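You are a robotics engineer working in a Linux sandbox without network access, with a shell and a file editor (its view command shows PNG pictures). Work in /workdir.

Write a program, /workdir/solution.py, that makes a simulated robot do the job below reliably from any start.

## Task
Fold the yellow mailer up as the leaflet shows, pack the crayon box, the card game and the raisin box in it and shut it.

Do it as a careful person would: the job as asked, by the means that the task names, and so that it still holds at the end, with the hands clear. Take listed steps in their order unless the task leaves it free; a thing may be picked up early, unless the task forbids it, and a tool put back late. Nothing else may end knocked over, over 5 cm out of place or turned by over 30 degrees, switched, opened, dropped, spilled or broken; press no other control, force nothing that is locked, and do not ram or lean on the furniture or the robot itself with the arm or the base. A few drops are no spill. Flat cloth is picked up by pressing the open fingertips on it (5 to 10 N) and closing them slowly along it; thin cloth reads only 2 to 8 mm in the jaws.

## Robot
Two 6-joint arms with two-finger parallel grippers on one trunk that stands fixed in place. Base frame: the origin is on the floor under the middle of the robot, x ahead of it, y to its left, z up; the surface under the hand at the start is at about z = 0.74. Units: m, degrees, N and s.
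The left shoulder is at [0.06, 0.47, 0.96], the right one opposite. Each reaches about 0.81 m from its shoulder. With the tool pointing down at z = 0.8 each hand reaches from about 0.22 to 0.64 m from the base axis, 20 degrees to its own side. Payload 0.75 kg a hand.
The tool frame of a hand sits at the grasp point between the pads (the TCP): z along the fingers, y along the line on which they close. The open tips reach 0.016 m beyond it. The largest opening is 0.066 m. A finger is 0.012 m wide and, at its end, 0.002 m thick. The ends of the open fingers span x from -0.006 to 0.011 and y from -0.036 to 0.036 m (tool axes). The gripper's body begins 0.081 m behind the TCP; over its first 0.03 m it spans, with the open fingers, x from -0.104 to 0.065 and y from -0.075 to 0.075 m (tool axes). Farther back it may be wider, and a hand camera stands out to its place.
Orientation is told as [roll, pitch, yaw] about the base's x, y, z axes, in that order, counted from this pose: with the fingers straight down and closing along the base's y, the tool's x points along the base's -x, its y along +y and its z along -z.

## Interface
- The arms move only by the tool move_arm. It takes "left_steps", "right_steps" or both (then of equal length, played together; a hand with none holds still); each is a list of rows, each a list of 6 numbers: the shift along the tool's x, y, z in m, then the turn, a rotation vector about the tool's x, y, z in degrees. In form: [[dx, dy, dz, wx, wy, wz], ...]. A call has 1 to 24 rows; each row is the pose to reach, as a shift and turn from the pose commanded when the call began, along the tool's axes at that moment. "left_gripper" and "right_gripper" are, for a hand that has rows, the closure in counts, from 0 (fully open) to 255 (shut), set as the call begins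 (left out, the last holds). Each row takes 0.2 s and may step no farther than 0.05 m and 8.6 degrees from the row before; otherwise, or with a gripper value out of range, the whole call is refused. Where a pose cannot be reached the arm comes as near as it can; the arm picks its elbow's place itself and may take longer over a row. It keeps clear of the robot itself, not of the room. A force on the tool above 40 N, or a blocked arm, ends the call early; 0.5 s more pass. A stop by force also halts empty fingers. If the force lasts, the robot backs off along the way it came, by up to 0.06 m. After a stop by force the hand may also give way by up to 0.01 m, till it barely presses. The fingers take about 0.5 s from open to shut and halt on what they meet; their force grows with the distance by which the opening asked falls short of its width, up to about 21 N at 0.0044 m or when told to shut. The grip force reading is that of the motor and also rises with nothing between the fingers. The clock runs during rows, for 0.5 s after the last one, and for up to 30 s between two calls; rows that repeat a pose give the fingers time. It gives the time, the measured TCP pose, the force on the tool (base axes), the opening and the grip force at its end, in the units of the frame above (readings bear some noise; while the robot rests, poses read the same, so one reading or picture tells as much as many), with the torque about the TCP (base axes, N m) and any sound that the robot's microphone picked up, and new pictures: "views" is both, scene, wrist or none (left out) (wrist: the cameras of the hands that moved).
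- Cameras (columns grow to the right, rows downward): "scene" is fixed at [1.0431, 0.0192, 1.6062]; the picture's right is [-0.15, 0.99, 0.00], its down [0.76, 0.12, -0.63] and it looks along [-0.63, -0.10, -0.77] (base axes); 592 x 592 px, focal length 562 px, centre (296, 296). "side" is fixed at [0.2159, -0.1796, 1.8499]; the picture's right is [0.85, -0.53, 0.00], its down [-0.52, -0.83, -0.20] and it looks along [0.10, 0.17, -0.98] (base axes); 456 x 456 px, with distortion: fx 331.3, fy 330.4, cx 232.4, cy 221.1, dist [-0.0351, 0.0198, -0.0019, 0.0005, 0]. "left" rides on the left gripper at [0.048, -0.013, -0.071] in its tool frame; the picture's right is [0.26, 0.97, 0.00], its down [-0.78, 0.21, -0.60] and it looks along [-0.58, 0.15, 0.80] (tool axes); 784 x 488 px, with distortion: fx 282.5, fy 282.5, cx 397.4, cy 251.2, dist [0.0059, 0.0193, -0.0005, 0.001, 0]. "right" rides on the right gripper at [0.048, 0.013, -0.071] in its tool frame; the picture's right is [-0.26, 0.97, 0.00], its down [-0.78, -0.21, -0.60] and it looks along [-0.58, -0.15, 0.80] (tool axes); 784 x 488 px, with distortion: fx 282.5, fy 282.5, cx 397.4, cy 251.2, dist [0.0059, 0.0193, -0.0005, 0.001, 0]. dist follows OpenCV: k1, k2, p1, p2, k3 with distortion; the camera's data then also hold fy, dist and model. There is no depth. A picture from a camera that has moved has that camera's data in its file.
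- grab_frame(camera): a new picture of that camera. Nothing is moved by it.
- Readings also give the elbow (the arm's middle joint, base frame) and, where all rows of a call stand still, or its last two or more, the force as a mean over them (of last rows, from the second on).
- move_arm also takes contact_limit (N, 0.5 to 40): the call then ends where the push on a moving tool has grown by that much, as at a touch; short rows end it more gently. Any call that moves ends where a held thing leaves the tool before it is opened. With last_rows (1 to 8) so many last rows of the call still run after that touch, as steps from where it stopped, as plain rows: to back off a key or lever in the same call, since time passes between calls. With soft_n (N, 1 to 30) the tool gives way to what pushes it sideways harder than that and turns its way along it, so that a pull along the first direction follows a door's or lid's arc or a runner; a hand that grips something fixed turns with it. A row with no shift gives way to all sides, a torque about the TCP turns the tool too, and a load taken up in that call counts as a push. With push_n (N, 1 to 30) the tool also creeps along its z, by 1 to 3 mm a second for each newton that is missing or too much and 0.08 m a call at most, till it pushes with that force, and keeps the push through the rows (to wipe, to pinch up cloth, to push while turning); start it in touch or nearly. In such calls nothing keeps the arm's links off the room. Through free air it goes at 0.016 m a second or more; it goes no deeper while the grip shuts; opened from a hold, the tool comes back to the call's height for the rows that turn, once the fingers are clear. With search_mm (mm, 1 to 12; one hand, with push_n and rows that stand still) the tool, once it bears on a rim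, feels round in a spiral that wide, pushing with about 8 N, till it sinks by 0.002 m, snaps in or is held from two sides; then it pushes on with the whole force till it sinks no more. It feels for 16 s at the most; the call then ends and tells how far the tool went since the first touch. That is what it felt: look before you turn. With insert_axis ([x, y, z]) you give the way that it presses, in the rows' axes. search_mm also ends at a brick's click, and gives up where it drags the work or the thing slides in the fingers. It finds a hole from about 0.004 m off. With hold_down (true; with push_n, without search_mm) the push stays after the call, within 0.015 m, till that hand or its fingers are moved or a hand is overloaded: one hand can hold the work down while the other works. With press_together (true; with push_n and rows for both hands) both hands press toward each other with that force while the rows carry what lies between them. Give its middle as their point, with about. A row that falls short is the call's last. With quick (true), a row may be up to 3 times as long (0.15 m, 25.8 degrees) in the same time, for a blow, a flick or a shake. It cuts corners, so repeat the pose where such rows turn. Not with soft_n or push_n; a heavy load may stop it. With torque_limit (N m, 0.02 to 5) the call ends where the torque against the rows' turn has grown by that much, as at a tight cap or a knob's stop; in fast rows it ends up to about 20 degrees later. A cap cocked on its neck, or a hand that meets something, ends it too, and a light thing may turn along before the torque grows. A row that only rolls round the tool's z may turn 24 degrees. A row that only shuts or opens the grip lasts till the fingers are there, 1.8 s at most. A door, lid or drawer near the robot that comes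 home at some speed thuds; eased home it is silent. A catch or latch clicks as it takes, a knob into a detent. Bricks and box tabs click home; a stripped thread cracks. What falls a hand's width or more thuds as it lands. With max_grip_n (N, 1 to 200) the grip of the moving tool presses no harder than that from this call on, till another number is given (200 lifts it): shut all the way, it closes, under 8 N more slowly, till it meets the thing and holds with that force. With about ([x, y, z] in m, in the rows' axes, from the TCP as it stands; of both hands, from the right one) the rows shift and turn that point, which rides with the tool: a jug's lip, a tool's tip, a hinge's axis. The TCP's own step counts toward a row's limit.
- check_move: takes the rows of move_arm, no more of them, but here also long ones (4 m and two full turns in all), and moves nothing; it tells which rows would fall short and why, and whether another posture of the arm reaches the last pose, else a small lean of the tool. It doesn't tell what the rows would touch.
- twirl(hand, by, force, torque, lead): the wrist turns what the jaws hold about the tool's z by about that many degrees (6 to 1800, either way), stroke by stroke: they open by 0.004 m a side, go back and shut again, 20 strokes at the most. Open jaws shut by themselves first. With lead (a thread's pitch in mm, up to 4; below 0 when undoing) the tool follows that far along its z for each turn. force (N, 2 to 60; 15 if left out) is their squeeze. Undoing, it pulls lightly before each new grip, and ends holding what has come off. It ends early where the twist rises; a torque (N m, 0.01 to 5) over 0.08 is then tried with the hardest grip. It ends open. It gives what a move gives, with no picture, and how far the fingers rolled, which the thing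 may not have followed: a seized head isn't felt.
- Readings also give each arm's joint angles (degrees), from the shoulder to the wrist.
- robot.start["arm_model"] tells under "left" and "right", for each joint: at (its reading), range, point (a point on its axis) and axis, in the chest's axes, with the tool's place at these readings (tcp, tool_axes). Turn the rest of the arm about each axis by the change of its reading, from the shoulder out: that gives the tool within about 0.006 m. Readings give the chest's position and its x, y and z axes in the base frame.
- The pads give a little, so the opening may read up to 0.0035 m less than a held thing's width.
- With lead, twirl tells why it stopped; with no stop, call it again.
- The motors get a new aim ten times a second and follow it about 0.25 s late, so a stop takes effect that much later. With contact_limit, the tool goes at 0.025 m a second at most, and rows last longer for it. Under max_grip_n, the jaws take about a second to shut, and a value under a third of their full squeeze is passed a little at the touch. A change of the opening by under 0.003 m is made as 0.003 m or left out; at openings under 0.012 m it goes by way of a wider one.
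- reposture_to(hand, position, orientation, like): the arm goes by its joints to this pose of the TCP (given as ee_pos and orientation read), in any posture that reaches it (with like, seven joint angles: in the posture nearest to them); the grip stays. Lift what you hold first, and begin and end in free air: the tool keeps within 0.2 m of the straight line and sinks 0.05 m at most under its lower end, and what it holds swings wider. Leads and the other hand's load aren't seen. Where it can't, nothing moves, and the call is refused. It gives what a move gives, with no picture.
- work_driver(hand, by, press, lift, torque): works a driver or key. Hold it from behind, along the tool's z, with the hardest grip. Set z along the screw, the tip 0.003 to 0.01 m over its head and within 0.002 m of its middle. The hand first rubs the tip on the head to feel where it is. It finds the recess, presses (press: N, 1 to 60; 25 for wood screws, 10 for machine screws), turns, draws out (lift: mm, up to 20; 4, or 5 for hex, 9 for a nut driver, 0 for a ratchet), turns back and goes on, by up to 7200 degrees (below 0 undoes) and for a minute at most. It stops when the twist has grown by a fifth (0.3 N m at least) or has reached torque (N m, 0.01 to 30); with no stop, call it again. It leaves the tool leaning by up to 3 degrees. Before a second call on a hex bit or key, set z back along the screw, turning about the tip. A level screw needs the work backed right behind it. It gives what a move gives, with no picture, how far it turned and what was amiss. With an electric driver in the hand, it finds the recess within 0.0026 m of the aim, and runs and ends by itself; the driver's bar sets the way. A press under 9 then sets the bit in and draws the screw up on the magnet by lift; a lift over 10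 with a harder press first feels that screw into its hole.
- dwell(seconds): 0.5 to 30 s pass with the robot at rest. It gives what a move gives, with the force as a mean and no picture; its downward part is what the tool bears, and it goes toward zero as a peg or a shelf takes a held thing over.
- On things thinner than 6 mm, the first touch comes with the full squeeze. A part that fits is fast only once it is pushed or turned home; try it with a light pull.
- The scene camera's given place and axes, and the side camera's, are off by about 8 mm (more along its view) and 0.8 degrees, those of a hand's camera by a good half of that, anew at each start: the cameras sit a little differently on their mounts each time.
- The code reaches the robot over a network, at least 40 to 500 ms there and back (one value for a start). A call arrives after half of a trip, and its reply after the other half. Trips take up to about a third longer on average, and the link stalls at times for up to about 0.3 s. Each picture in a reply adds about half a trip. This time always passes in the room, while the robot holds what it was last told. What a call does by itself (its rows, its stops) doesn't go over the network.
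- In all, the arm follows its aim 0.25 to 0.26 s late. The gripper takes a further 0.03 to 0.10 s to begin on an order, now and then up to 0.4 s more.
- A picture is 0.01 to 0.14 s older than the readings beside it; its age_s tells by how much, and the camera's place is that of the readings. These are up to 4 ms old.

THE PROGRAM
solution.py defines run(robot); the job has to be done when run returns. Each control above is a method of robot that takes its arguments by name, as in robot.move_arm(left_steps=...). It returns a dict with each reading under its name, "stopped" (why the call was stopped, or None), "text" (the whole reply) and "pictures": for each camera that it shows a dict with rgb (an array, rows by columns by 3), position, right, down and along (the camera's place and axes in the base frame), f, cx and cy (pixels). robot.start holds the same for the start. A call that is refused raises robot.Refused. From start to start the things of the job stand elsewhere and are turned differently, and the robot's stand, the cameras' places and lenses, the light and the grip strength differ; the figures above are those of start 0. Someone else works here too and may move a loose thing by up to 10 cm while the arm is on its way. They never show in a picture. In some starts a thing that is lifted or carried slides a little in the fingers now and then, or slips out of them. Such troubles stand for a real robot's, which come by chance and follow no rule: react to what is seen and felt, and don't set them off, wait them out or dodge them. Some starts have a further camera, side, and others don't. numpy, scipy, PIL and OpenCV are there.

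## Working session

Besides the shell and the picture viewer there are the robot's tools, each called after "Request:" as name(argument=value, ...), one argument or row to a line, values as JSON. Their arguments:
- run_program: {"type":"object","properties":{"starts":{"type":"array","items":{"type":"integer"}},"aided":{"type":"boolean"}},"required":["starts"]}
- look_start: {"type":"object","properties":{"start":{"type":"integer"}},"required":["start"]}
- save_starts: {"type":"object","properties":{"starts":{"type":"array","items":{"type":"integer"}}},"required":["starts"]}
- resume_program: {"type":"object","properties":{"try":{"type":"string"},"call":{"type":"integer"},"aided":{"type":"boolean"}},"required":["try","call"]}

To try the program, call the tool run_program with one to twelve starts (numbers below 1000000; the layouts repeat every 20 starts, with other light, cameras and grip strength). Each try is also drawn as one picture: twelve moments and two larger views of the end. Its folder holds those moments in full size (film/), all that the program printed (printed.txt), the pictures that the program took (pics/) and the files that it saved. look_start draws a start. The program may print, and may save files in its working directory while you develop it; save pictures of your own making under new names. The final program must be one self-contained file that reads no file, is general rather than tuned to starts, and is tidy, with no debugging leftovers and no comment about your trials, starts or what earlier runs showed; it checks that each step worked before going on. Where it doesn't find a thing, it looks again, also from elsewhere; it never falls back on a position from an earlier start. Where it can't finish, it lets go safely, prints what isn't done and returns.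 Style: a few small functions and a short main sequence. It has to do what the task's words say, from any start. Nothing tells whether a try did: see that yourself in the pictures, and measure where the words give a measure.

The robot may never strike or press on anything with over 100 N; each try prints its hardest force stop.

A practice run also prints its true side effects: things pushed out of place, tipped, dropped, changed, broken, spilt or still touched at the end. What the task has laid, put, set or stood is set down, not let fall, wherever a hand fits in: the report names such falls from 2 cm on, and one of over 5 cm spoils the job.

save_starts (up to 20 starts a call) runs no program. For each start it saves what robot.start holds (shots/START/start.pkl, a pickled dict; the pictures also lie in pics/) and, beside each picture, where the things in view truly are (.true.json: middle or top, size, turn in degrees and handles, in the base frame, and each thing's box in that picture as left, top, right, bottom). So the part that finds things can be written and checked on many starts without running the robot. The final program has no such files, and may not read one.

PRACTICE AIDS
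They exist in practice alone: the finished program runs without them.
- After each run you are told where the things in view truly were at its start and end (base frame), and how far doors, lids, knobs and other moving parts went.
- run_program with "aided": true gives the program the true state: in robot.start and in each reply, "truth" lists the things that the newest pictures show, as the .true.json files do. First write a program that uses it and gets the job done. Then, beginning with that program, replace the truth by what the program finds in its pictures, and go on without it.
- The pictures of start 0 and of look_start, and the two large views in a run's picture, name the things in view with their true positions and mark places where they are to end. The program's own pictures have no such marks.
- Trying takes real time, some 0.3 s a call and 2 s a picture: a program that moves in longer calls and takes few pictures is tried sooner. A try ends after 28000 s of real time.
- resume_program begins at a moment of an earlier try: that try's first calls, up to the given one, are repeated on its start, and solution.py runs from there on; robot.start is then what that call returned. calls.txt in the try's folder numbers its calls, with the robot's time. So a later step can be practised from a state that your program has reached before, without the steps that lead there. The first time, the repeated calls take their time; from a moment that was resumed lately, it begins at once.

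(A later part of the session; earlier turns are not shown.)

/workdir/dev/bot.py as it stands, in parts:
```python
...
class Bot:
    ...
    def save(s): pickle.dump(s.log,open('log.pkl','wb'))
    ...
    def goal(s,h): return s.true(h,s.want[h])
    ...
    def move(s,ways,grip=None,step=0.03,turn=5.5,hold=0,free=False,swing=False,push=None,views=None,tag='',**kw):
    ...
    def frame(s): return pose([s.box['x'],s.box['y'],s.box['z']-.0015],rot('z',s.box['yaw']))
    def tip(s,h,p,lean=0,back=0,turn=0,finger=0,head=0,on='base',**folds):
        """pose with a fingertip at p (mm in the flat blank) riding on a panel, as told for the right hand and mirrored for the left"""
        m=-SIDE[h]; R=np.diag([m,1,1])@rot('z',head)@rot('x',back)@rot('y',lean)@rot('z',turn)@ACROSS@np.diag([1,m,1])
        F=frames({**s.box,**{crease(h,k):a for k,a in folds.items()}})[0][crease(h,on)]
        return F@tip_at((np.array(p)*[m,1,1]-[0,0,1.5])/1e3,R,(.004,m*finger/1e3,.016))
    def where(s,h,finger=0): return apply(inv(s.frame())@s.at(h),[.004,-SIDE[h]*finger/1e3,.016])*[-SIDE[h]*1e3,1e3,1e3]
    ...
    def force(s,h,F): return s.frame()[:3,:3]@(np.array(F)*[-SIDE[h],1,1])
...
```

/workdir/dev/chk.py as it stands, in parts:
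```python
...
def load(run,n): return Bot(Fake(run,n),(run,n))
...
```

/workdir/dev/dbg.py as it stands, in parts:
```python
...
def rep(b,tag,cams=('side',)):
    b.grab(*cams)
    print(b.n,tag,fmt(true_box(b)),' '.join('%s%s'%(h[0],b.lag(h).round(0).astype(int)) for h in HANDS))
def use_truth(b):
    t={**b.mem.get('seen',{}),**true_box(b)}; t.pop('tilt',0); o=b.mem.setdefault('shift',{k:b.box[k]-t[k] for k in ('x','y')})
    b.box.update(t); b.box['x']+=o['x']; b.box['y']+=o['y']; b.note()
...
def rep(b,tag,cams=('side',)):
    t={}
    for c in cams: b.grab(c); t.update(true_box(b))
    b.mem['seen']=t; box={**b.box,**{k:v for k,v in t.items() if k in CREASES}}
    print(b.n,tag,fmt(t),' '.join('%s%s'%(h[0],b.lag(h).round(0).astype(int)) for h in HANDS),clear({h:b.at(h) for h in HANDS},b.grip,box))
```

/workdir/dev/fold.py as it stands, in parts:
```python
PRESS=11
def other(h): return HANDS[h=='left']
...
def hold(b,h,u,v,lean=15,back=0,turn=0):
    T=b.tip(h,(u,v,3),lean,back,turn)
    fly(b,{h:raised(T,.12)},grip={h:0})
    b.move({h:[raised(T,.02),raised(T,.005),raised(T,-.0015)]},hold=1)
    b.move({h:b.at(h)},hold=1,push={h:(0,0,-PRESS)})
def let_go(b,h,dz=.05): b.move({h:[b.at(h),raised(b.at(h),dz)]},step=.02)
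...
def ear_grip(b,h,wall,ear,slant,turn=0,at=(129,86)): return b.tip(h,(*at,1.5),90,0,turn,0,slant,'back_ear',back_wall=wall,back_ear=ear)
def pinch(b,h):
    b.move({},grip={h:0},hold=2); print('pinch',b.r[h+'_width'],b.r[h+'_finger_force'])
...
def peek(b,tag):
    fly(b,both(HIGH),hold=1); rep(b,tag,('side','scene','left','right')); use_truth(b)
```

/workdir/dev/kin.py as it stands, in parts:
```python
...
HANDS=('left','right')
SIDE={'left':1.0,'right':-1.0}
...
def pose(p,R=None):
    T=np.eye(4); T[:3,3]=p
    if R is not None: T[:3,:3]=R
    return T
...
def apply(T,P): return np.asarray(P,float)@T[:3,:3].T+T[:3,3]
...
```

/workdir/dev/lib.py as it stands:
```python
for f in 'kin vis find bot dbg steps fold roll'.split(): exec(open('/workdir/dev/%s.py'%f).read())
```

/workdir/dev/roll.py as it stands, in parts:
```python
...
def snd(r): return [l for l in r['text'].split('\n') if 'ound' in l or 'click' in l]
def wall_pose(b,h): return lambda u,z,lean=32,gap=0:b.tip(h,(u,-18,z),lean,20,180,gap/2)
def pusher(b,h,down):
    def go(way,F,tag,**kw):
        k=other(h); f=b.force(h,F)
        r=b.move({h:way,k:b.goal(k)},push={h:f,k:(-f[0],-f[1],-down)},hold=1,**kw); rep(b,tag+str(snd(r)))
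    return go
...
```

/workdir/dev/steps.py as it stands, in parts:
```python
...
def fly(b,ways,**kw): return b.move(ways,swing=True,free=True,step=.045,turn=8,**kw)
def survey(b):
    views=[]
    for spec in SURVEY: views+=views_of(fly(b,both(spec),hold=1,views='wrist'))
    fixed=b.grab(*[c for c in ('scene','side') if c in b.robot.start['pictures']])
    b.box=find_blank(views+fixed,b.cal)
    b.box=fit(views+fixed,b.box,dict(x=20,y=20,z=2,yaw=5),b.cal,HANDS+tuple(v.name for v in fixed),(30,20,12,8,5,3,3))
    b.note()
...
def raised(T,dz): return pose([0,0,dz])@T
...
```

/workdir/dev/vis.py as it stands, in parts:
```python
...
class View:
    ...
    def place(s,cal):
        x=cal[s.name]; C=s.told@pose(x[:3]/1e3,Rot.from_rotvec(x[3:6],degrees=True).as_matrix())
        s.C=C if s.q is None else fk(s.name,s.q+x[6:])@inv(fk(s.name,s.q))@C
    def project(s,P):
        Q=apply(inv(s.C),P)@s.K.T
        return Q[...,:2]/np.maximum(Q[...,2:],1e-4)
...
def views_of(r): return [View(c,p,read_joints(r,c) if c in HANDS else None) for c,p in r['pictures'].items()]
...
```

Request:
resume_program(
  try="055_start16",
  call=272,
  aided=true,
)

```text
start 16: the program ran to its end; ended at 542 s after 30 calls; force stops 0; side effects: parcel left back ear is still touched; parcel right inner is still touched; picture: runs/057_start16/film.png
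truly, at the start (base frame, m): yellow mailer middle [0.35, 0.145, 0.741], turned 146.0 degrees; crayon box middle [0.357, 0.363, 0.748], turned -25.0 degrees; yellow mailer inside top [0.348, 0.142, 0.743], turned 146.0 degrees; card game middle [0.551, -0.341, 0.749], turned -67.0 degrees; raisin box middle [0.368, -0.368, 0.749], turned 21.0 degrees; yellow mailer front wall middle [0.4, 0.219, 0.741], turned to 0.0 degrees (shut 90.0, open 0.0); yellow mailer left lid wing middle [0.344, -0.064, 0.741], turned to 0.0 degrees (shut 90.0, open 0.0); yellow mailer right front ear middle [0.299, 0.284, 0.741], turned to -0.0 degrees (shut 90.0, open 0.0); yellow mailer right outer wall middle [0.241, 0.218, 0.741], turned to -0.0 degrees (shut 90.0, open 0.0); yellow mailer left front ear middle [0.499, 0.151, 0.741], turned to -0.0 degrees (shut 90.0, open 0.0); yellow mailer back wall middle [0.301, 0.071, 0.741], turned to -0.0 degrees (shut 90.0, open 0.0); yellow mailer tuck flap middle [0.206, -0.072, 0.741], turned to -0.0 degrees (shut 90.0, open 0.0); yellow mailer left outer wall middle [0.459, 0.072, 0.741], turned to -0.0 degrees (shut 90.0, open 0.0); yellow mailer right wall top middle [0.211, 0.238, 0.741], turned to -0.0 degrees (shut 90.0, open 0.0); yellow mailer lid middle [0.252, -0.002, 0.741], turned to -0.0 degrees (shut 90.0, open 0.0); yellow mailer right back ear middle [0.202, 0.139, 0.741], turned to 0.0 degrees (shut 90.0, open 0.0)
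truly, at the end (base frame, m): yellow mailer middle [0.387, 0.001, 0.743], turned -87.0 degrees; crayon box middle [0.357, 0.363, 0.748], turned -25.0 degrees; yellow mailer inside top [0.391, 0.001, 0.745], turned -87.0 degrees; card game middle [0.551, -0.341, 0.749], turned -67.0 degrees; raisin box middle [0.368, -0.368, 0.749], turned 21.0 degrees; yellow mailer right outer wall middle [0.392, -0.097, 0.778], turned to 88.8 degrees (shut 90.0, open 0.0); yellow mailer right inner wall middle [0.391, -0.082, 0.782], turned to 92.5 degrees (shut 90.0, open 0.0); yellow mailer right front ear middle [0.358, -0.095, 0.778], turned to 89.6 degrees (shut 90.0, open 0.0); yellow mailer left back ear middle [0.414, 0.096, 0.772], turned to 93.1 degrees (shut 90.0, open 0.0); yellow mailer right wall top middle [0.392, -0.094, 0.811], turned to 70.5 degrees (shut 90.0, open 0.0); yellow mailer left front ear middle [0.349, 0.095, 0.775], turned to 90.3 degrees (shut 90.0, open 0.0); yellow mailer left outer wall middle [0.382, 0.132, 0.742], turned to 1.0 degrees (shut 90.0, open 0.0); yellow mailer left lid wing middle [0.438, 0.116, 0.861], turned to 0.0 degrees (shut 90.0, open 0.0); yellow mailer left wall top middle [0.38, 0.168, 0.742], turned to 1.1 degrees (shut 90.0, open 0.0); yellow mailer back wall middle [0.443, 0.004, 0.776], turned to 91.2 degrees (shut 90.0, open 0.0); yellow mailer right lid wing middle [0.448, -0.105, 0.865], turned to -1.5 degrees (shut 90.0, open 0.0)
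truly, parts that move: yellow mailer front wall turns from 90 (shut) to 0 (open) degrees: 0 at the start, 0 to 85 on the way, 85 at the end; yellow mailer left lid wing turns from 90 (shut) to 0 (open) degrees: 0 at the start, 0 to 0 on the way, 0 at the end; yellow mailer right front ear turns from 90 (shut) to 0 (open) degrees: -0 at the start, -0 to 90.3 on the way, 89.6 at the end; yellow mailer right outer wall turns from 90 (shut) to 0 (open) degrees: -0 at the start, -0 to 90.4 on the way, 88.8 at the end; yellow mailer left front ear turns from 90 (shut) to 0 (open) degrees: -0 at the start, -0 to 90.4 on the way, 90.3 at the end; yellow mailer back wall turns from 90 (shut) to 0 (open) degrees: -0 at the start, -0 to 91.2 on the way, 91.2 at the end; yellow mailer tuck flap turns from 90 (shut) to 0 (open) degrees: -0 at the start, -0 to -0 on the way, -0 at the end; yellow mailer left outer wall turns from 90 (shut) to 0 (open) degrees: -0 at the start, -0 to 1.4 on the way, 1 at the end
[93.5673 28.9889 43.3329]
[95.0611 27.7694 43.2691]
277 eased LFE=90 LBE=93 LT=1 RFE=90 RBE=89 RW=-2 RO=81 RT=9 RI=30 | 390 3 -87 t0 l[ 2 -1 -3] r[-1 -3  1] 
279 over[] LFE=90 LBE=96 LT=1 RFE=90 RBE=90 RW=-1 RO=90 RT=14 RI=39 | 385 4 -89 t0 l[-1 -2 -3] r[-2  0  2] 
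281 over2[] LFE=90 LBE=96 LT=1 RFE=90 RBE=90 RW=-1 RO=90 RT=28 RI=53 | 384 4 -90 t0 l[ 0 -2 -3] r[-1 -1  2] 
283 top[] LFE=90 LBE=96 LT=1 RFE=90 RBE=90 RW=-2 RO=90 RT=56 RI=54 | 384 4 -90 t0 l[-1 -2 -3] r[-1 -1  2] 
285 top2[] LFE=90 LBE=96 LT=1 RFE=89 RBE=89 RW=-2 RO=88 RT=84 RI=53 | 384 4 -90 t0 l[-1 -2 -3] r[ 0 -3 -2] 
287 top3[] LFE=90 LBE=96 LT=1 RFE=89 RBE=89 RW=-2 RO=88 RT=87 RI=57 | 383 3 -90 t0 l[-1 -2 -3] r[ 0 -5 -3] 
290  back=91 LFE=90 LBE=96 LT=1 RFE=89 RBE=89 RW=-2 RO=88 RT=87 RI=56 | 383 3 -90 t0 l[-1 -2 -3] r[ 0 -5 -3] r.d405~RW:10
292 24[] back=91 LFE=90 LBE=94 LT=1 RFE=89 RW=-2 RO=88 RT=90 RI=55 | 384 1 -89 t0 l[-2 -4 -3] r[ 2 -3 -1] 
294 12[] back=91 LFE=90 LBE=94 LT=1 RFE=89 RW=-2 RO=89 RT=92 RI=62 | 383 1 -89 t0 l[-2 -4 -3] r[ 2 -5 -2] r.d405~RW:6
296 0[] front=85 back=91 LFE=90 LBE=94 LT=1 RFE=90 RO=89 RT=95 RI=64 | 384 1 -89 t0 l[-2 -4 -3] r[ 2 -5 -2] r.d405~lid:7
298 shut[] back=91 LFE=90 LBE=94 LO=1 LT=1 RFE=90 RW=-2 RO=90 RT=70 RI=110 | 387 1 -87 t1 l[-1 -3 -3] r[1 0 3] r.fing~RFE:1 r.d405~lid:4
302 open back=91 LFE=90 LBE=93 LO=1 LT=1 RFE=90 RW=-2 RO=89 RT=70 RI=92 | 387 1 -87 t1 l[-1 -3 -3] r[ 0 -1  3] r.d405~lid:4
```

```bash
cd /workdir/dev; cat > t.py <<'E'
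exec(open('chk.py').read())
L=pickle.load(open('/workdir/runs/011_start16/log.pkl','rb'))
b=load('011_start16',40); x=[x for x in L if x['n']<=40 and 'right' in x['r'].get('pictures',{})][-1]; print(x['n'])
out=[]
for v in views_of(x['r']):
    if v.name not in HANDS: continue
    v.place(b.cal); s=-SIDE[v.name]; U,V=np.meshgrid(np.arange(70,245,.2),np.arange(70,-70,-.2))
    px=v.project(apply(b.frame(),np.stack([s*U,V,0*U+3],-1)/1e3)).astype('f4')
    im=cv2.remap(v.rgb,px[...,0],px[...,1],cv2.INTER_CUBIC)
    for u in range(70,245,10): cv2.line(im,((u-70)*5,0),((u-70)*5,12),(255,0,0)); cv2.putText(im,str(u),((u-70)*5-10,25),0,.35,(255,0,0))
    out.append(im)
cv2.imwrite('/workdir/v/a.png',np.hstack(out)[...,::-1])
E
python3 t.py
```

```text
40
```

View /workdir/v/a.png

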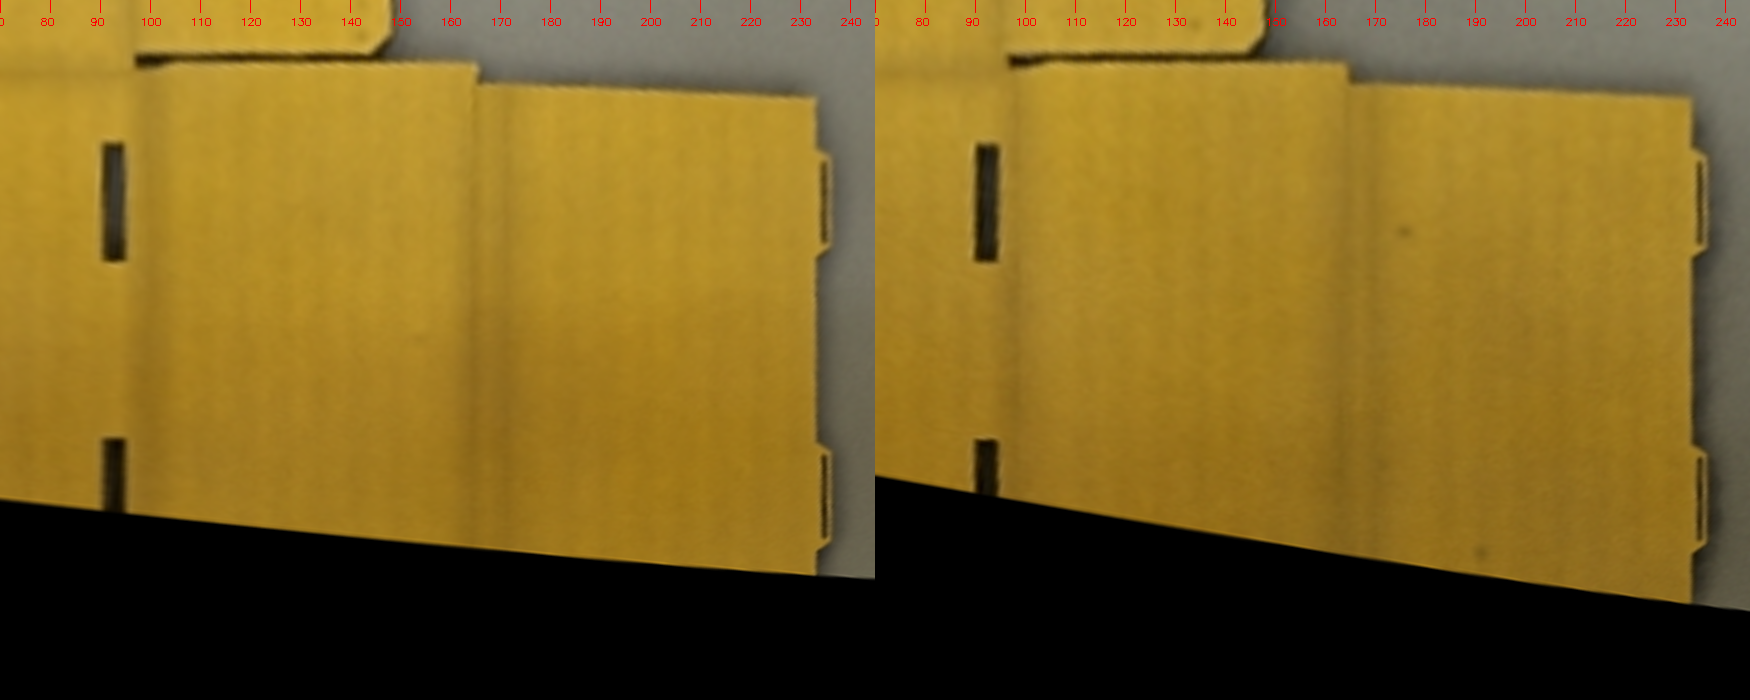

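```bash
cd /workdir
cat > dev/e1.py <<'E'
def run(robot):
    b=Bot(robot,('057_start16',296)); h,k='right','left'
    try:
        at=wall_pose(b,h); go=pusher(b,h,5)
        go([at(73,18,0,28)],(0,0,-1),'low',step=.004); print(b.where(h,14),b.where(h,-14))
        for g in (20,14):
            go([at(101-g,16,0,g)],(0,0,-1),'g%d'%g,grip={h:g/1e3},step=.003); print(b.where(h,g/2),b.r[h+'_width'],b.r[h+'_finger_force'])
        for n in (3,6,10,200):
            r=b.move({h:at(91,15,0,9)},grip={h:0},hold=6,max_grip_n=n,push={h:(0,0,-2)}); print(snd(r),b.where(h,4.5),b.r[h+'_width'],b.r[h+'_finger_force']); rep(b,'N%d'%n)
        rep(b,'',('scene',k,h))
        b.move({},grip={h:.03},hold=3); rep(b,'open',('side','scene',h))
    finally: b.save()
E
dev/mk e1.py
```

```text
(no output)
```

Request:
resume_program(
  try="057_start16",
  call=296,
  aided=true,
)

```text
start 16: the program ran to its end; ended at 556 s after 21 calls; force stops 0; side effects: parcel left back ear is still touched; parcel right inner is still touched; picture: runs/058_start16/film.png
truly, at the start (base frame, m): yellow mailer middle [0.35, 0.145, 0.741], turned 146.0 degrees; crayon box middle [0.357, 0.363, 0.748], turned -25.0 degrees; yellow mailer inside top [0.348, 0.142, 0.743], turned 146.0 degrees; card game middle [0.551, -0.341, 0.749], turned -67.0 degrees; raisin box middle [0.368, -0.368, 0.749], turned 21.0 degrees; yellow mailer front wall middle [0.4, 0.219, 0.741], turned to 0.0 degrees (shut 90.0, open 0.0); yellow mailer left lid wing middle [0.344, -0.064, 0.741], turned to 0.0 degrees (shut 90.0, open 0.0); yellow mailer right front ear middle [0.299, 0.284, 0.741], turned to -0.0 degrees (shut 90.0, open 0.0); yellow mailer right outer wall middle [0.241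, 0.218, 0.741], turned to -0.0 degrees (shut 90.0, open 0.0); yellow mailer left front ear middle [0.499, 0.151, 0.741], turned to -0.0 degrees (shut 90.0, open 0.0); yellow mailer back wall middle [0.301, 0.071, 0.741], turned to -0.0 degrees (shut 90.0, open 0.0); yellow mailer tuck flap middle [0.206, -0.072, 0.741], turned to -0.0 degrees (shut 90.0, open 0.0); yellow mailer left outer wall middle [0.459, 0.072, 0.741], turned to -0.0 degrees (shut 90.0, open 0.0); yellow mailer right wall top middle [0.211, 0.238, 0.741], turned to -0.0 degrees (shut 90.0, open 0.0); yellow mailer lid middle [0.252, -0.002, 0.741], turned to -0.0 degrees (shut 90.0, open 0.0); yellow mailer right back ear middle [0.202, 0.139, 0.741], turned to 0.0 degrees (shut 90.0, open 0.0)
truly, at the end (base frame, m): yellow mailer middle [0.385, 0.002, 0.742], turned -88.0 degrees; crayon box middle [0.357, 0.363, 0.748], turned -25.0 degrees; yellow mailer inside top [0.389, 0.002, 0.743], turned -88.0 degrees; card game middle [0.551, -0.341, 0.749], turned -67.0 degrees; raisin box middle [0.368, -0.368, 0.749], turned 21.0 degrees; yellow mailer right outer wall middle [0.389, -0.096, 0.775], turned to 89.4 degrees (shut 90.0, open 0.0); yellow mailer right front ear middle [0.355, -0.094, 0.775], turned to 89.6 degrees (shut 90.0, open 0.0); yellow mailer right inner wall middle [0.389, -0.086, 0.778], turned to 100.9 degrees (shut 90.0, open 0.0); yellow mailer left back ear middle [0.412, 0.097, 0.772], turned to 93.6 degrees (shut 90.0, open 0.0); yellow mailer right wall top middle [0.389, -0.093, 0.808], turned to 71.5 degrees (shut 90.0, open 0.0); yellow mailer right back ear middle [0.42, -0.092, 0.773], turned to 89.5 degrees (shut 90.0, open 0.0); yellow mailer left front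 ear middle [0.348, 0.096, 0.774], turned to 90.3 degrees (shut 90.0, open 0.0); yellow mailer left outer wall middle [0.38, 0.133, 0.742], turned to 0.4 degrees (shut 90.0, open 0.0); yellow mailer left lid wing middle [0.436, 0.116, 0.862], turned to 0.0 degrees (shut 90.0, open 0.0); yellow mailer left wall top middle [0.379, 0.169, 0.742], turned to 1.1 degrees (shut 90.0, open 0.0); yellow mailer back wall middle [0.441, 0.005, 0.774], turned to 91.3 degrees (shut 90.0, open 0.0)
truly, parts that move: yellow mailer front wall turns from 90 (shut) to 0 (open) degrees: 0 at the start, 0 to 85.8 on the way, 85.8 at the end; yellow mailer left lid wing turns from 90 (shut) to 0 (open) degrees: 0 at the start, 0 to 0 on the way, 0 at the end; yellow mailer right front ear turns from 90 (shut) to 0 (open) degrees: -0 at the start, -0 to 90.3 on the way, 89.6 at the end; yellow mailer right outer wall turns from 90 (shut) to 0 (open) degrees: -0 at the start, -0 to 90.4 on the way, 89.4 at the end; yellow mailer left front ear turns from 90 (shut) to 0 (open) degrees: -0 at the start, -0 to 90.4 on the way, 90.3 at the end; yellow mailer back wall turns from 90 (shut) to 0 (open) degrees: -0 at the start, -0 to 91.3 on the way, 91.3 at the end; yellow mailer tuck flap turns from 90 (shut) to 0 (open) degrees: -0 at the start, -0 to -0 on the way, -0 at the end; yellow mailer left outer wall turns from 90 (shut) to 0 (open) degrees: -0 at the start, -0 to 0.6 on the way, 0.4 at the end
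298 low[] front=86 LFE=90 LBE=93 LT=1 RFE=89 RBE=90 RO=89 RT=97 RI=63 | 384 1 -88 t0 l[-1 -4 -3] r[ 0 -4  1] r.fing~front:2 hands:30
[ 72.5246 -21.9178  18.8717] [100.5235 -21.7835  18.6618]
300 g20[] front=86 LFE=90 LBE=93 LT=1 RFE=90 RBE=90 RO=89 RT=85 RI=82 | 385 2 -88 t0 l[ 0 -4 -3] r[-2 -3  3] r.fing~RO:0
[ 78.928  -20.7769  18.8072] 0.0215 10.1
302 g14[] front=86 LFE=90 LBE=93 LT=1 RFE=90 RBE=90 RO=90 RT=71 RI=102 | 385 2 -88 t0 l[ 0 -4 -3] r[-2 -2  3] r.fing~RO:1
[ 84.8255 -20.3842  18.9456] 0.0149 6.0
[] [ 87.1967 -20.5761  18.1197] 0.0149 4.1
304 N3 front=86 LFE=90 LBE=93 LT=1 RFE=90 RBE=90 RO=90 RT=71 RI=102 | 385 2 -88 t0 l[ 0 -4 -3] r[-4 -2  3] r.fing~RI:1
[] [ 87.2981 -20.5678  18.1226] 0.0149 4.1
306 N6 front=86 LFE=90 LBE=93 LT=1 RFE=90 RBE=90 RO=90 RT=72 RI=102 | 385 2 -88 t0 l[ 0 -4 -3] r[-3 -2  3] r.fing~RI:1
[] [ 88.4752 -20.5181  17.9085] 0.0125 7.7
308 N10 back=91 LFE=90 LBE=93 LT=1 RFE=90 RBE=90 RO=90 RT=70 RI=105 | 385 2 -88 t0 l[ 0 -4 -3] r[-2 -2  3] r.fing~RT:1 r.d405~lid:5
[] [ 90.1786 -20.072   17.5006] 0.0083 32.7
310 N200 back=91 LFE=90 LBE=93 LT=1 RFE=90 RBE=90 RO=90 RT=69 RI=111 | 385 2 -88 t0 l[ 0 -4 -3] r[-1 -2  2] r.fing~RFE:0 r.d405~lid:5
313  back=91 LFE=90 LBE=93 LT=1 RFE=90 RBE=90 RO=90 RT=69 RI=111 | 385 2 -88 t0 l[ 0 -4 -3] r[-1 -2  2] r.fing~RFE:0 r.d405~lid:5
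317 open back=91 LFE=90 LBE=94 LT=1 RFE=90 RBE=90 RO=89 RT=72 RI=101 | 385 2 -88 t0 l[ 0 -5 -3] r[ 2 -4 -2] r.fing~front:1 r.d405~lid:5
```

```bash
cd /workdir; cat > dev/e1.py <<'E'
def run(robot):
    b=Bot(robot,('058_start16',310)); h,k='right','left'
    try:
        at=wall_pose(b,h)
        for n,z in ((8,17),(5,14),(3.5,11),(2,8)):
            r=b.move({h:b.goal(h)},grip={h:0},hold=4,max_grip_n=n); print(snd(r),b.where(h,4.5),b.r[h+'_width'],b.r[h+'_finger_force']); rep(b,'N%d'%n)
            r=b.move({h:at(90,z,0,9)},step=.001,hold=2,push={h:(0,0,-n-2)}); print(snd(r),b.where(h,4.5),b.r[h+'_width'],b.r[h+'_finger_force']); rep(b,' down')
        rep(b,'',('scene',k,h))
        b.move({},grip={h:.03},hold=3); rep(b,'open',('side','scene',h))
    finally: b.save()
E
dev/mk e1.py
```

```text
(no output)
```

Request:
resume_program(
  try="058_start16",
  call=310,
  aided=true,
)

```text
start 16: the program ran to its end; ended at 571 s after 23 calls; force stops 0; side effects: parcel is still touched; parcel left back ear is still touched; parcel right inner is still touched; picture: runs/059_start16/film.png
truly, at the start (base frame, m): yellow mailer middle [0.35, 0.145, 0.741], turned 146.0 degrees; crayon box middle [0.357, 0.363, 0.748], turned -25.0 degrees; yellow mailer inside top [0.348, 0.142, 0.743], turned 146.0 degrees; card game middle [0.551, -0.341, 0.749], turned -67.0 degrees; raisin box middle [0.368, -0.368, 0.749], turned 21.0 degrees; yellow mailer front wall middle [0.4, 0.219, 0.741], turned to 0.0 degrees (shut 90.0, open 0.0); yellow mailer left lid wing middle [0.344, -0.064, 0.741], turned to 0.0 degrees (shut 90.0, open 0.0); yellow mailer right front ear middle [0.299, 0.284, 0.741], turned to -0.0 degrees (shut 90.0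, open 0.0); yellow mailer right outer wall middle [0.241, 0.218, 0.741], turned to -0.0 degrees (shut 90.0, open 0.0); yellow mailer left front ear middle [0.499, 0.151, 0.741], turned to -0.0 degrees (shut 90.0, open 0.0); yellow mailer back wall middle [0.301, 0.071, 0.741], turned to -0.0 degrees (shut 90.0, open 0.0); yellow mailer tuck flap middle [0.206, -0.072, 0.741], turned to -0.0 degrees (shut 90.0, open 0.0); yellow mailer left outer wall middle [0.459, 0.072, 0.741], turned to -0.0 degrees (shut 90.0, open 0.0); yellow mailer right wall top middle [0.211, 0.238, 0.741], turned to -0.0 degrees (shut 90.0, open 0.0); yellow mailer lid middle [0.252, -0.002, 0.741], turned to -0.0 degrees (shut 90.0, open 0.0); yellow mailer right back ear middle [0.202, 0.139, 0.741], turned to 0.0 degrees (shut 90.0, open 0.0)
truly, at the end (base frame, m): yellow mailer middle [0.384, 0.002, 0.741], turned -88.0 degrees; crayon box middle [0.357, 0.363, 0.748], turned -25.0 degrees; yellow mailer inside top [0.388, 0.003, 0.743], turned -88.0 degrees; card game middle [0.551, -0.341, 0.749], turned -67.0 degrees; raisin box middle [0.368, -0.368, 0.749], turned 21.0 degrees; yellow mailer right outer wall middle [0.387, -0.096, 0.774], turned to 89.6 degrees (shut 90.0, open 0.0); yellow mailer right front ear middle [0.353, -0.094, 0.775], turned to 89.5 degrees (shut 90.0, open 0.0); yellow mailer left back ear middle [0.411, 0.097, 0.772], turned to 94.1 degrees (shut 90.0, open 0.0); yellow mailer right inner wall middle [0.387, -0.087, 0.777], turned to 103.9 degrees (shut 90.0, open 0.0); yellow mailer right back ear middle [0.418, -0.092, 0.772], turned to 89.5 degrees (shut 90.0, open 0.0); yellow mailer right wall top middle [0.387, -0.093, 0.808], turned to 70.8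 degrees (shut 90.0, open 0.0); yellow mailer left front ear middle [0.347, 0.096, 0.775], turned to 90.3 degrees (shut 90.0, open 0.0); yellow mailer left outer wall middle [0.379, 0.133, 0.742], turned to 0.3 degrees (shut 90.0, open 0.0); yellow mailer left lid wing middle [0.435, 0.115, 0.862], turned to 0.0 degrees (shut 90.0, open 0.0); yellow mailer left wall top middle [0.378, 0.169, 0.742], turned to 1.1 degrees (shut 90.0, open 0.0); yellow mailer back wall middle [0.44, 0.004, 0.774], turned to 91.3 degrees (shut 90.0, open 0.0)
truly, parts that move: yellow mailer front wall turns from 90 (shut) to 0 (open) degrees: 0 at the start, 0 to 85.8 on the way, 85.8 at the end; yellow mailer left lid wing turns from 90 (shut) to 0 (open) degrees: 0 at the start, 0 to 0 on the way, 0 at the end; yellow mailer right front ear turns from 90 (shut) to 0 (open) degrees: -0 at the start, -0 to 89.8 on the way, 89.5 at the end; yellow mailer right outer wall turns from 90 (shut) to 0 (open) degrees: -0 at the start, -0 to 90 on the way, 89.6 at the end; yellow mailer left front ear turns from 90 (shut) to 0 (open) degrees: -0 at the start, -0 to 90.3 on the way, 90.3 at the end; yellow mailer back wall turns from 90 (shut) to 0 (open) degrees: -0 at the start, -0 to 91.3 on the way, 91.3 at the end; yellow mailer tuck flap turns from 90 (shut) to 0 (open) degrees: -0 at the start, -0 to -0 on the way, -0 at the end; yellow mailer left outer wall turns from 90 (shut) to 0 (open) degrees: -0 at the start, -0 to 0.5 on the way, 0.3 at the end
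[] [ 90.3994 -20.1775  17.498 ] 0.0089 7.9
312 N8 front=86 back=91 LFE=90 LBE=94 LT=1 RFE=90 RO=90 RT=70 RI=110 | 385 2 -88 t0 l[ 0 -4 -3] r[-1 -2  2] r.fing~RFE:0 r.d405~lid:5
[] [ 90.1388 -21.5198  17.2248] 0.0089 9.1
314  down front=86 back=91 LFE=90 LBE=94 LT=1 RFE=90 RO=90 RT=70 RI=110 | 384 2 -88 t0 l[ 0 -5 -3] r[ 0 -3  0] r.fing~RFE:0 r.d405~lid:4
[] [ 90.1876 -21.6103  17.0578] 0.0089 6.8
316 N5 front=86 back=91 LFE=90 LBE=94 LT=1 RFE=90 RO=90 RT=70 RI=110 | 384 2 -88 t0 l[ 0 -5 -3] r[ 0 -3  0] r.fing~front:0 r.d405~lid:5
[] [ 90.4475 -22.3195  13.7173] 0.0092 6.5
318  down front=86 back=91 LFE=90 LBE=94 LT=1 RFE=90 RO=90 RT=70 RI=110 | 384 2 -88 t0 l[ 0 -5 -3] r[ 1 -4  0] r.fing~RFE:1 r.d405~lid:5
[] [ 90.3491 -22.4852  13.3315] 0.0089 5.5
320 N3 front=86 back=91 LFE=90 LBE=94 LT=1 RFE=90 RO=90 RT=70 RI=110 | 384 2 -88 t0 l[ 0 -5 -3] r[ 0 -4 -1] r.fing~RFE:1 r.d405~lid:6
[] [ 90.1792 -23.3331   8.8321] 0.0092 4.2
322  down front=86 back=91 LFE=90 LBE=94 LT=1 RFE=90 RO=90 RT=70 RI=110 | 384 2 -88 t0 l[ 0 -5 -3] r[ 0 -5 -2] r.fing~RFE:0 r.d405~lid:7
[] [ 90.5116 -23.9932   8.5105] 0.0092 3.0
324 N2 front=86 back=91 LFE=90 LBE=94 LT=1 RFE=90 RO=90 RT=70 RI=110 | 384 2 -88 t0 l[ 0 -5 -3] r[ 1 -6 -2] r.fing~RFE:1 r.d405~lid:7
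[] [ 90.4019 -23.8892   6.6298] 0.0092 3.1
326  down front=86 back=91 LFE=90 LBE=94 LT=1 RFE=90 RO=90 RT=70 RI=110 | 384 2 -88 t0 l[ 0 -5 -3] r[ 0 -6 -1] r.fing~RFE:0 r.d405~lid:8
329  front=86 back=91 LFE=90 LBE=94 LT=1 RFE=90 RBE=90 RO=90 RT=70 RI=110 | 384 2 -88 t0 l[ 0 -5 -3] r[ 0 -6 -1] r.fing~RFE:0 r.d405~lid:8
333 open back=91 LFE=90 LBE=94 LT=1 RFE=90 RBE=90 RO=90 RT=71 RI=104 | 384 2 -88 t0 l[ 0 -5 -3] r[ 4 -6 -3] r.fing~front:2 r.d405~lid:7
```

```bash
cd /workdir; cat > dev/e1.py <<'E'
def run(robot):
    b=Bot(robot,('058_start16',310)); h,k='right','left'
    try:
        at=wall_pose(b,h)
        b.move({h:b.goal(h)},grip={h:0},hold=4,max_grip_n=4)
        T=b.at(k)
        for dz in (4,7):
            r=b.move({k:raised(T,dz/1e3)},step=.002,hold=2,push={k:(0,0,-1)}); print(snd(r),b.where(k)); rep(b,'eased',('side','scene',k))
        for n,z in ((4,13),(2,9)):
            r=b.move({h:at(90,z,0,9)},grip={h:0},max_grip_n=n,step=.001,hold=2,push={h:(0,0,-n-2)}); print(snd(r),b.where(h,4.5),b.r[h+'_width'],b.r[h+'_finger_force']); rep(b,' down',('side','scene'))
        rep(b,'',('scene',k,h))
        b.move({},grip={h:.03},hold=3); rep(b,'open',('side','scene',h))
    finally: b.save()
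E
dev/mk e1.py
```

```text
(no output)
```

Request:
resume_program(
  try="058_start16",
  call=310,
  aided=true,
)

```text
start 16: the program ran to its end; ended at 566 s after 22 calls; force stops 0; side effects: parcel is still touched; parcel left back ear is still touched; parcel front is still touched; picture: runs/060_start16/film.png
truly, at the start (base frame, m): yellow mailer middle [0.35, 0.145, 0.741], turned 146.0 degrees; crayon box middle [0.357, 0.363, 0.748], turned -25.0 degrees; yellow mailer inside top [0.348, 0.142, 0.743], turned 146.0 degrees; card game middle [0.551, -0.341, 0.749], turned -67.0 degrees; raisin box middle [0.368, -0.368, 0.749], turned 21.0 degrees; yellow mailer front wall middle [0.4, 0.219, 0.741], turned to 0.0 degrees (shut 90.0, open 0.0); yellow mailer left lid wing middle [0.344, -0.064, 0.741], turned to 0.0 degrees (shut 90.0, open 0.0); yellow mailer right front ear middle [0.299, 0.284, 0.741], turned to -0.0 degrees (shut 90.0, open 0.0); yellow mailer right outer wall middle [0.241, 0.218, 0.741], turned to -0.0 degrees (shut 90.0, open 0.0); yellow mailer left front ear middle [0.499, 0.151, 0.741], turned to -0.0 degrees (shut 90.0, open 0.0); yellow mailer back wall middle [0.301, 0.071, 0.741], turned to -0.0 degrees (shut 90.0, open 0.0); yellow mailer tuck flap middle [0.206, -0.072, 0.741], turned to -0.0 degrees (shut 90.0, open 0.0); yellow mailer left outer wall middle [0.459, 0.072, 0.741], turned to -0.0 degrees (shut 90.0, open 0.0); yellow mailer right wall top middle [0.211, 0.238, 0.741], turned to -0.0 degrees (shut 90.0, open 0.0); yellow mailer lid middle [0.252, -0.002, 0.741], turned to -0.0 degrees (shut 90.0, open 0.0); yellow mailer right back ear middle [0.202, 0.139, 0.741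], turned to 0.0 degrees (shut 90.0, open 0.0)
truly, at the end (base frame, m): yellow mailer middle [0.381, 0.002, 0.741], turned -87.0 degrees; crayon box middle [0.357, 0.363, 0.748], turned -25.0 degrees; yellow mailer inside top [0.385, 0.002, 0.743], turned -87.0 degrees; card game middle [0.551, -0.341, 0.749], turned -67.0 degrees; raisin box middle [0.368, -0.368, 0.749], turned 21.0 degrees; yellow mailer right outer wall middle [0.386, -0.096, 0.774], turned to 89.6 degrees (shut 90.0, open 0.0); yellow mailer right inner wall middle [0.385, -0.089, 0.776], turned to 99.0 degrees (shut 90.0, open 0.0); yellow mailer right front ear middle [0.353, -0.095, 0.773], turned to 89.5 degrees (shut 90.0, open 0.0); yellow mailer left back ear middle [0.407, 0.097, 0.772], turned to 92.3 degrees (shut 90.0, open 0.0); yellow mailer right back ear middle [0.417, -0.091, 0.772], turned to 89.5 degrees (shut 90.0, open 0.0); yellow mailer right wall top middle [0.385, -0.093, 0.807], turned to 80.3 degrees (shut 90.0, open 0.0); yellow mailer left front ear middle [0.344, 0.095, 0.773], turned to 90.3 degrees (shut 90.0, open 0.0); yellow mailer left outer wall middle [0.374, 0.133, 0.742], turned to 0.4 degrees (shut 90.0, open 0.0); yellow mailer left lid wing middle [0.432, 0.116, 0.862], turned to 0.0 degrees (shut 90.0, open 0.0); yellow mailer left wall top middle [0.372, 0.169, 0.742], turned to 1.1 degrees (shut 90.0, open 0.0); yellow mailer back wall middle [0.437, 0.005, 0.774], turned to 90.4 degrees (shut 90.0, open 0.0)
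truly, parts that move: yellow mailer front wall turns from 90 (shut) to 0 (open) degrees: 0 at the start, 0 to 0 on the way, 0 at the end; yellow mailer left lid wing turns from 90 (shut) to 0 (open) degrees: 0 at the start, 0 to 0 on the way, 0 at the end; yellow mailer right front ear turns from 90 (shut) to 0 (open) degrees: -0 at the start, -0 to 89.6 on the way, 89.5 at the end; yellow mailer right outer wall turns from 90 (shut) to 0 (open) degrees: -0 at the start, -0 to 90 on the way, 89.6 at the end; yellow mailer left front ear turns from 90 (shut) to 0 (open) degrees: -0 at the start, -0 to 90.3 on the way, 90.3 at the end; yellow mailer back wall turns from 90 (shut) to 0 (open) degrees: -0 at the start, -0 to 91.3 on the way, 90.4 at the end; yellow mailer tuck flap turns from 90 (shut) to 0 (open) degrees: -0 at the start, -0 to -0 on the way, -0 at the end; yellow mailer left outer wall turns from 90 (shut) to 0 (open) degrees: -0 at the start, -0 to 0.4 on the way, 0.4 at the end
[] [93.8501 22.6448 43.296 ]
315 eased back=91 LFE=90 LBE=92 LT=1 RFE=90 RBE=90 RO=90 RT=72 RI=108 | 384 2 -87 t0 l[ 0 -2 -4] r[ 0 -2  2] l.fing~LFE:4 r.fing~RFE:1 r.d405~lid:6
[] [94.9013 20.2189 43.4574]
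319 eased back=90 LFE=90 LBE=92 LT=1 RFE=90 RBE=90 RO=90 RT=73 RI=107 | 383 2 -86 t0 l[ 1 -4 -6] r[ 0 -3  2] r.fing~RFE:1 r.d405~lid:7
['heard: click, click'] [ 90.993  -22.5797  11.3983] 0.0092 4.0
322  down back=90 LFE=90 LBE=92 LT=1 RFE=90 RBE=90 RO=90 RT=80 RI=100 | 382 1 -87 t0 l[ 1 -5 -7] r[ 1 -4 -2] r.fing~RFE:1 r.d405~lid:7
[] [ 91.1066 -21.8489   8.004 ] 0.0092 3.2
325  down back=90 LFE=90 LBE=92 LT=1 RFE=90 RBE=90 RO=90 RT=80 RI=100 | 382 1 -87 t0 l[ 1 -5 -7] r[ 1 -4 -1] r.fing~RFE:1 r.d405~lid:8
328  back=90 LFE=90 LBE=92 LT=1 RFE=90 RBE=90 RO=90 RT=80 RI=100 | 382 1 -87 t0 l[ 1 -5 -7] r[ 1 -4 -1] r.fing~RFE:1 r.d405~lid:8
332 open back=90 LFE=90 LBE=92 LT=1 RFE=90 RBE=90 RO=90 RT=80 RI=99 | 381 2 -87 t0 l[ 1 -5 -7] r[ 3 -6 -4] r.fing~front:2 r.d405~lid:9
```

```bash
cd /workdir
cat > dev/roll.py <<'E'
def back_crank(b,h): return lambda a,slant=53:ear_grip(b,h,a,88,slant,0,(119,99))
def stand_back(b,h,end=83):
    """turns the back wall nearly upright by its ear"""
    grip=back_crank(b,h); a0=b.box['back']
    fly(b,{h:raised(grip(a0,35),.05)},grip={h:.04})
    b.move({h:grip(a0,50)},step=.015,hold=1); pinch(b,h)
    b.move({h:[grip(a) for a in np.linspace(a0,end,5)[1:]]},step=.01,hold=1,push={h:(0,0,-3)}); rep(b,'stood',('side','scene'))
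def snd(r): return [l for l in r['text'].split('\n') if 'ound' in l or 'click' in l]
def wall_pose(b,h): return lambda u,z,lean=32,gap=0:b.tip(h,(u,-12,z),lean,20,180,gap/2)
def pusher(b,h,down):
    def go(way,F,tag,**kw):
        k=other(h); f=b.force(h,F)
        r=b.move({h:way,k:b.goal(k)},push={h:f,k:(-f[0],-f[1],-down)},hold=1,**kw); rep(b,tag+str(snd(r)))
    return go
def raise_side(b,h,down):
    at=wall_pose(b,h); go=pusher(b,h,down)
    fly(b,{h:at(250,60)},grip={h:0})
    go([at(240,13),at(205,13),at(186,16)],(-.7,0,0),'under',step=.012)
    go([at(172,30),at(157,50)],(-1.2,0,.5),'35',step=.008)
    go([at(140,65),at(118,77),at(105,81)],(-1.3,0,0),'85',step=.008)
def roll_side(b,h,down):
    at=wall_pose(b,h); go=pusher(b,h,down)
    go([at(90,80,32,28)],(-2,0,-.5),'over',grip={h:.028},step=.006)
    go([at(83,75,36,32)],(-2.5,0,-2),'over2',grip={h:.032},step=.004)
    go([at(81,68,40,32)],(-2,0,-3),'top',step=.004)
    go([at(81,62,40,32),at(80,58,40,32)],(-1.5,0,-6),'top3',step=.004)
    go([at(77,52,24,28),at(75,44,12,28)],(-.5,0,-2),'12',turn=2,grip={h:.028})
    go([at(73,33,0,28),at(73,22,0,28)],(0,0,-1),'0',turn=3,step=.006)
    go([at(90.5,22,0,9)],(0,0,-2),'shut',grip={h:0},step=.005,max_grip_n=200)
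def drop_tabs(b,h):
    at=wall_pose(b,h)
    b.move({h:b.goal(h)},grip={h:0},hold=3,max_grip_n=4)
    r=b.move({h:at(90.5,12,0,9)},step=.002,hold=2,push={h:(0,0,-6)}); rep(b,'down'+str(snd(r)),('side','scene'))
def press_top(b,h):
    at=wall_pose(b,h)
    b.move({h:[at(85,20,0,20),at(85,82,0,20)]},grip={h:.02},max_grip_n=200,step=.015); rep(b,'out',('side','scene'))
    b.move({h:[at(94.5,80,0)]},grip={h:0},hold=1,free=True)
    r=b.move({h:at(94.5,66,0)},step=.005,hold=1); rep(b,'on'+str(snd(r))); print(b.where(h))
    r=b.move({h:b.at(h)},hold=2,push={h:(0,0,-10)}); rep(b,'pressed'+str(snd(r)),('side','scene')); print(b.where(h))
    let_go(b,h,.04)
E
cat > dev/e1.py <<'E'
def run(robot):
    b=Bot(robot,('060_start16',325)); h,k='right','left'
    try:
        use_truth(b); press_top(b,h)
        b.move({k:b.at(k)},grip={k:.02},hold=2); b.move({k:b.at(k)@pose([0,0,-.07])}); rep(b,'free',('side','scene')); use_truth(b)
        fly(b,{k:wall_pose(b,k)(250,120)}); hold(b,h,55,0,0,20,100); rep(b,'held',('side','scene')); use_truth(b)
        raise_side(b,k,PRESS); use_truth(b); roll_side(b,k,PRESS); drop_tabs(b,k); use_truth(b); press_top(b,k)
        let_go(b,h,.12); peek(b,'done')
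    finally: b.save()
E
dev/mk e1.py
```

```text
(no output)
```

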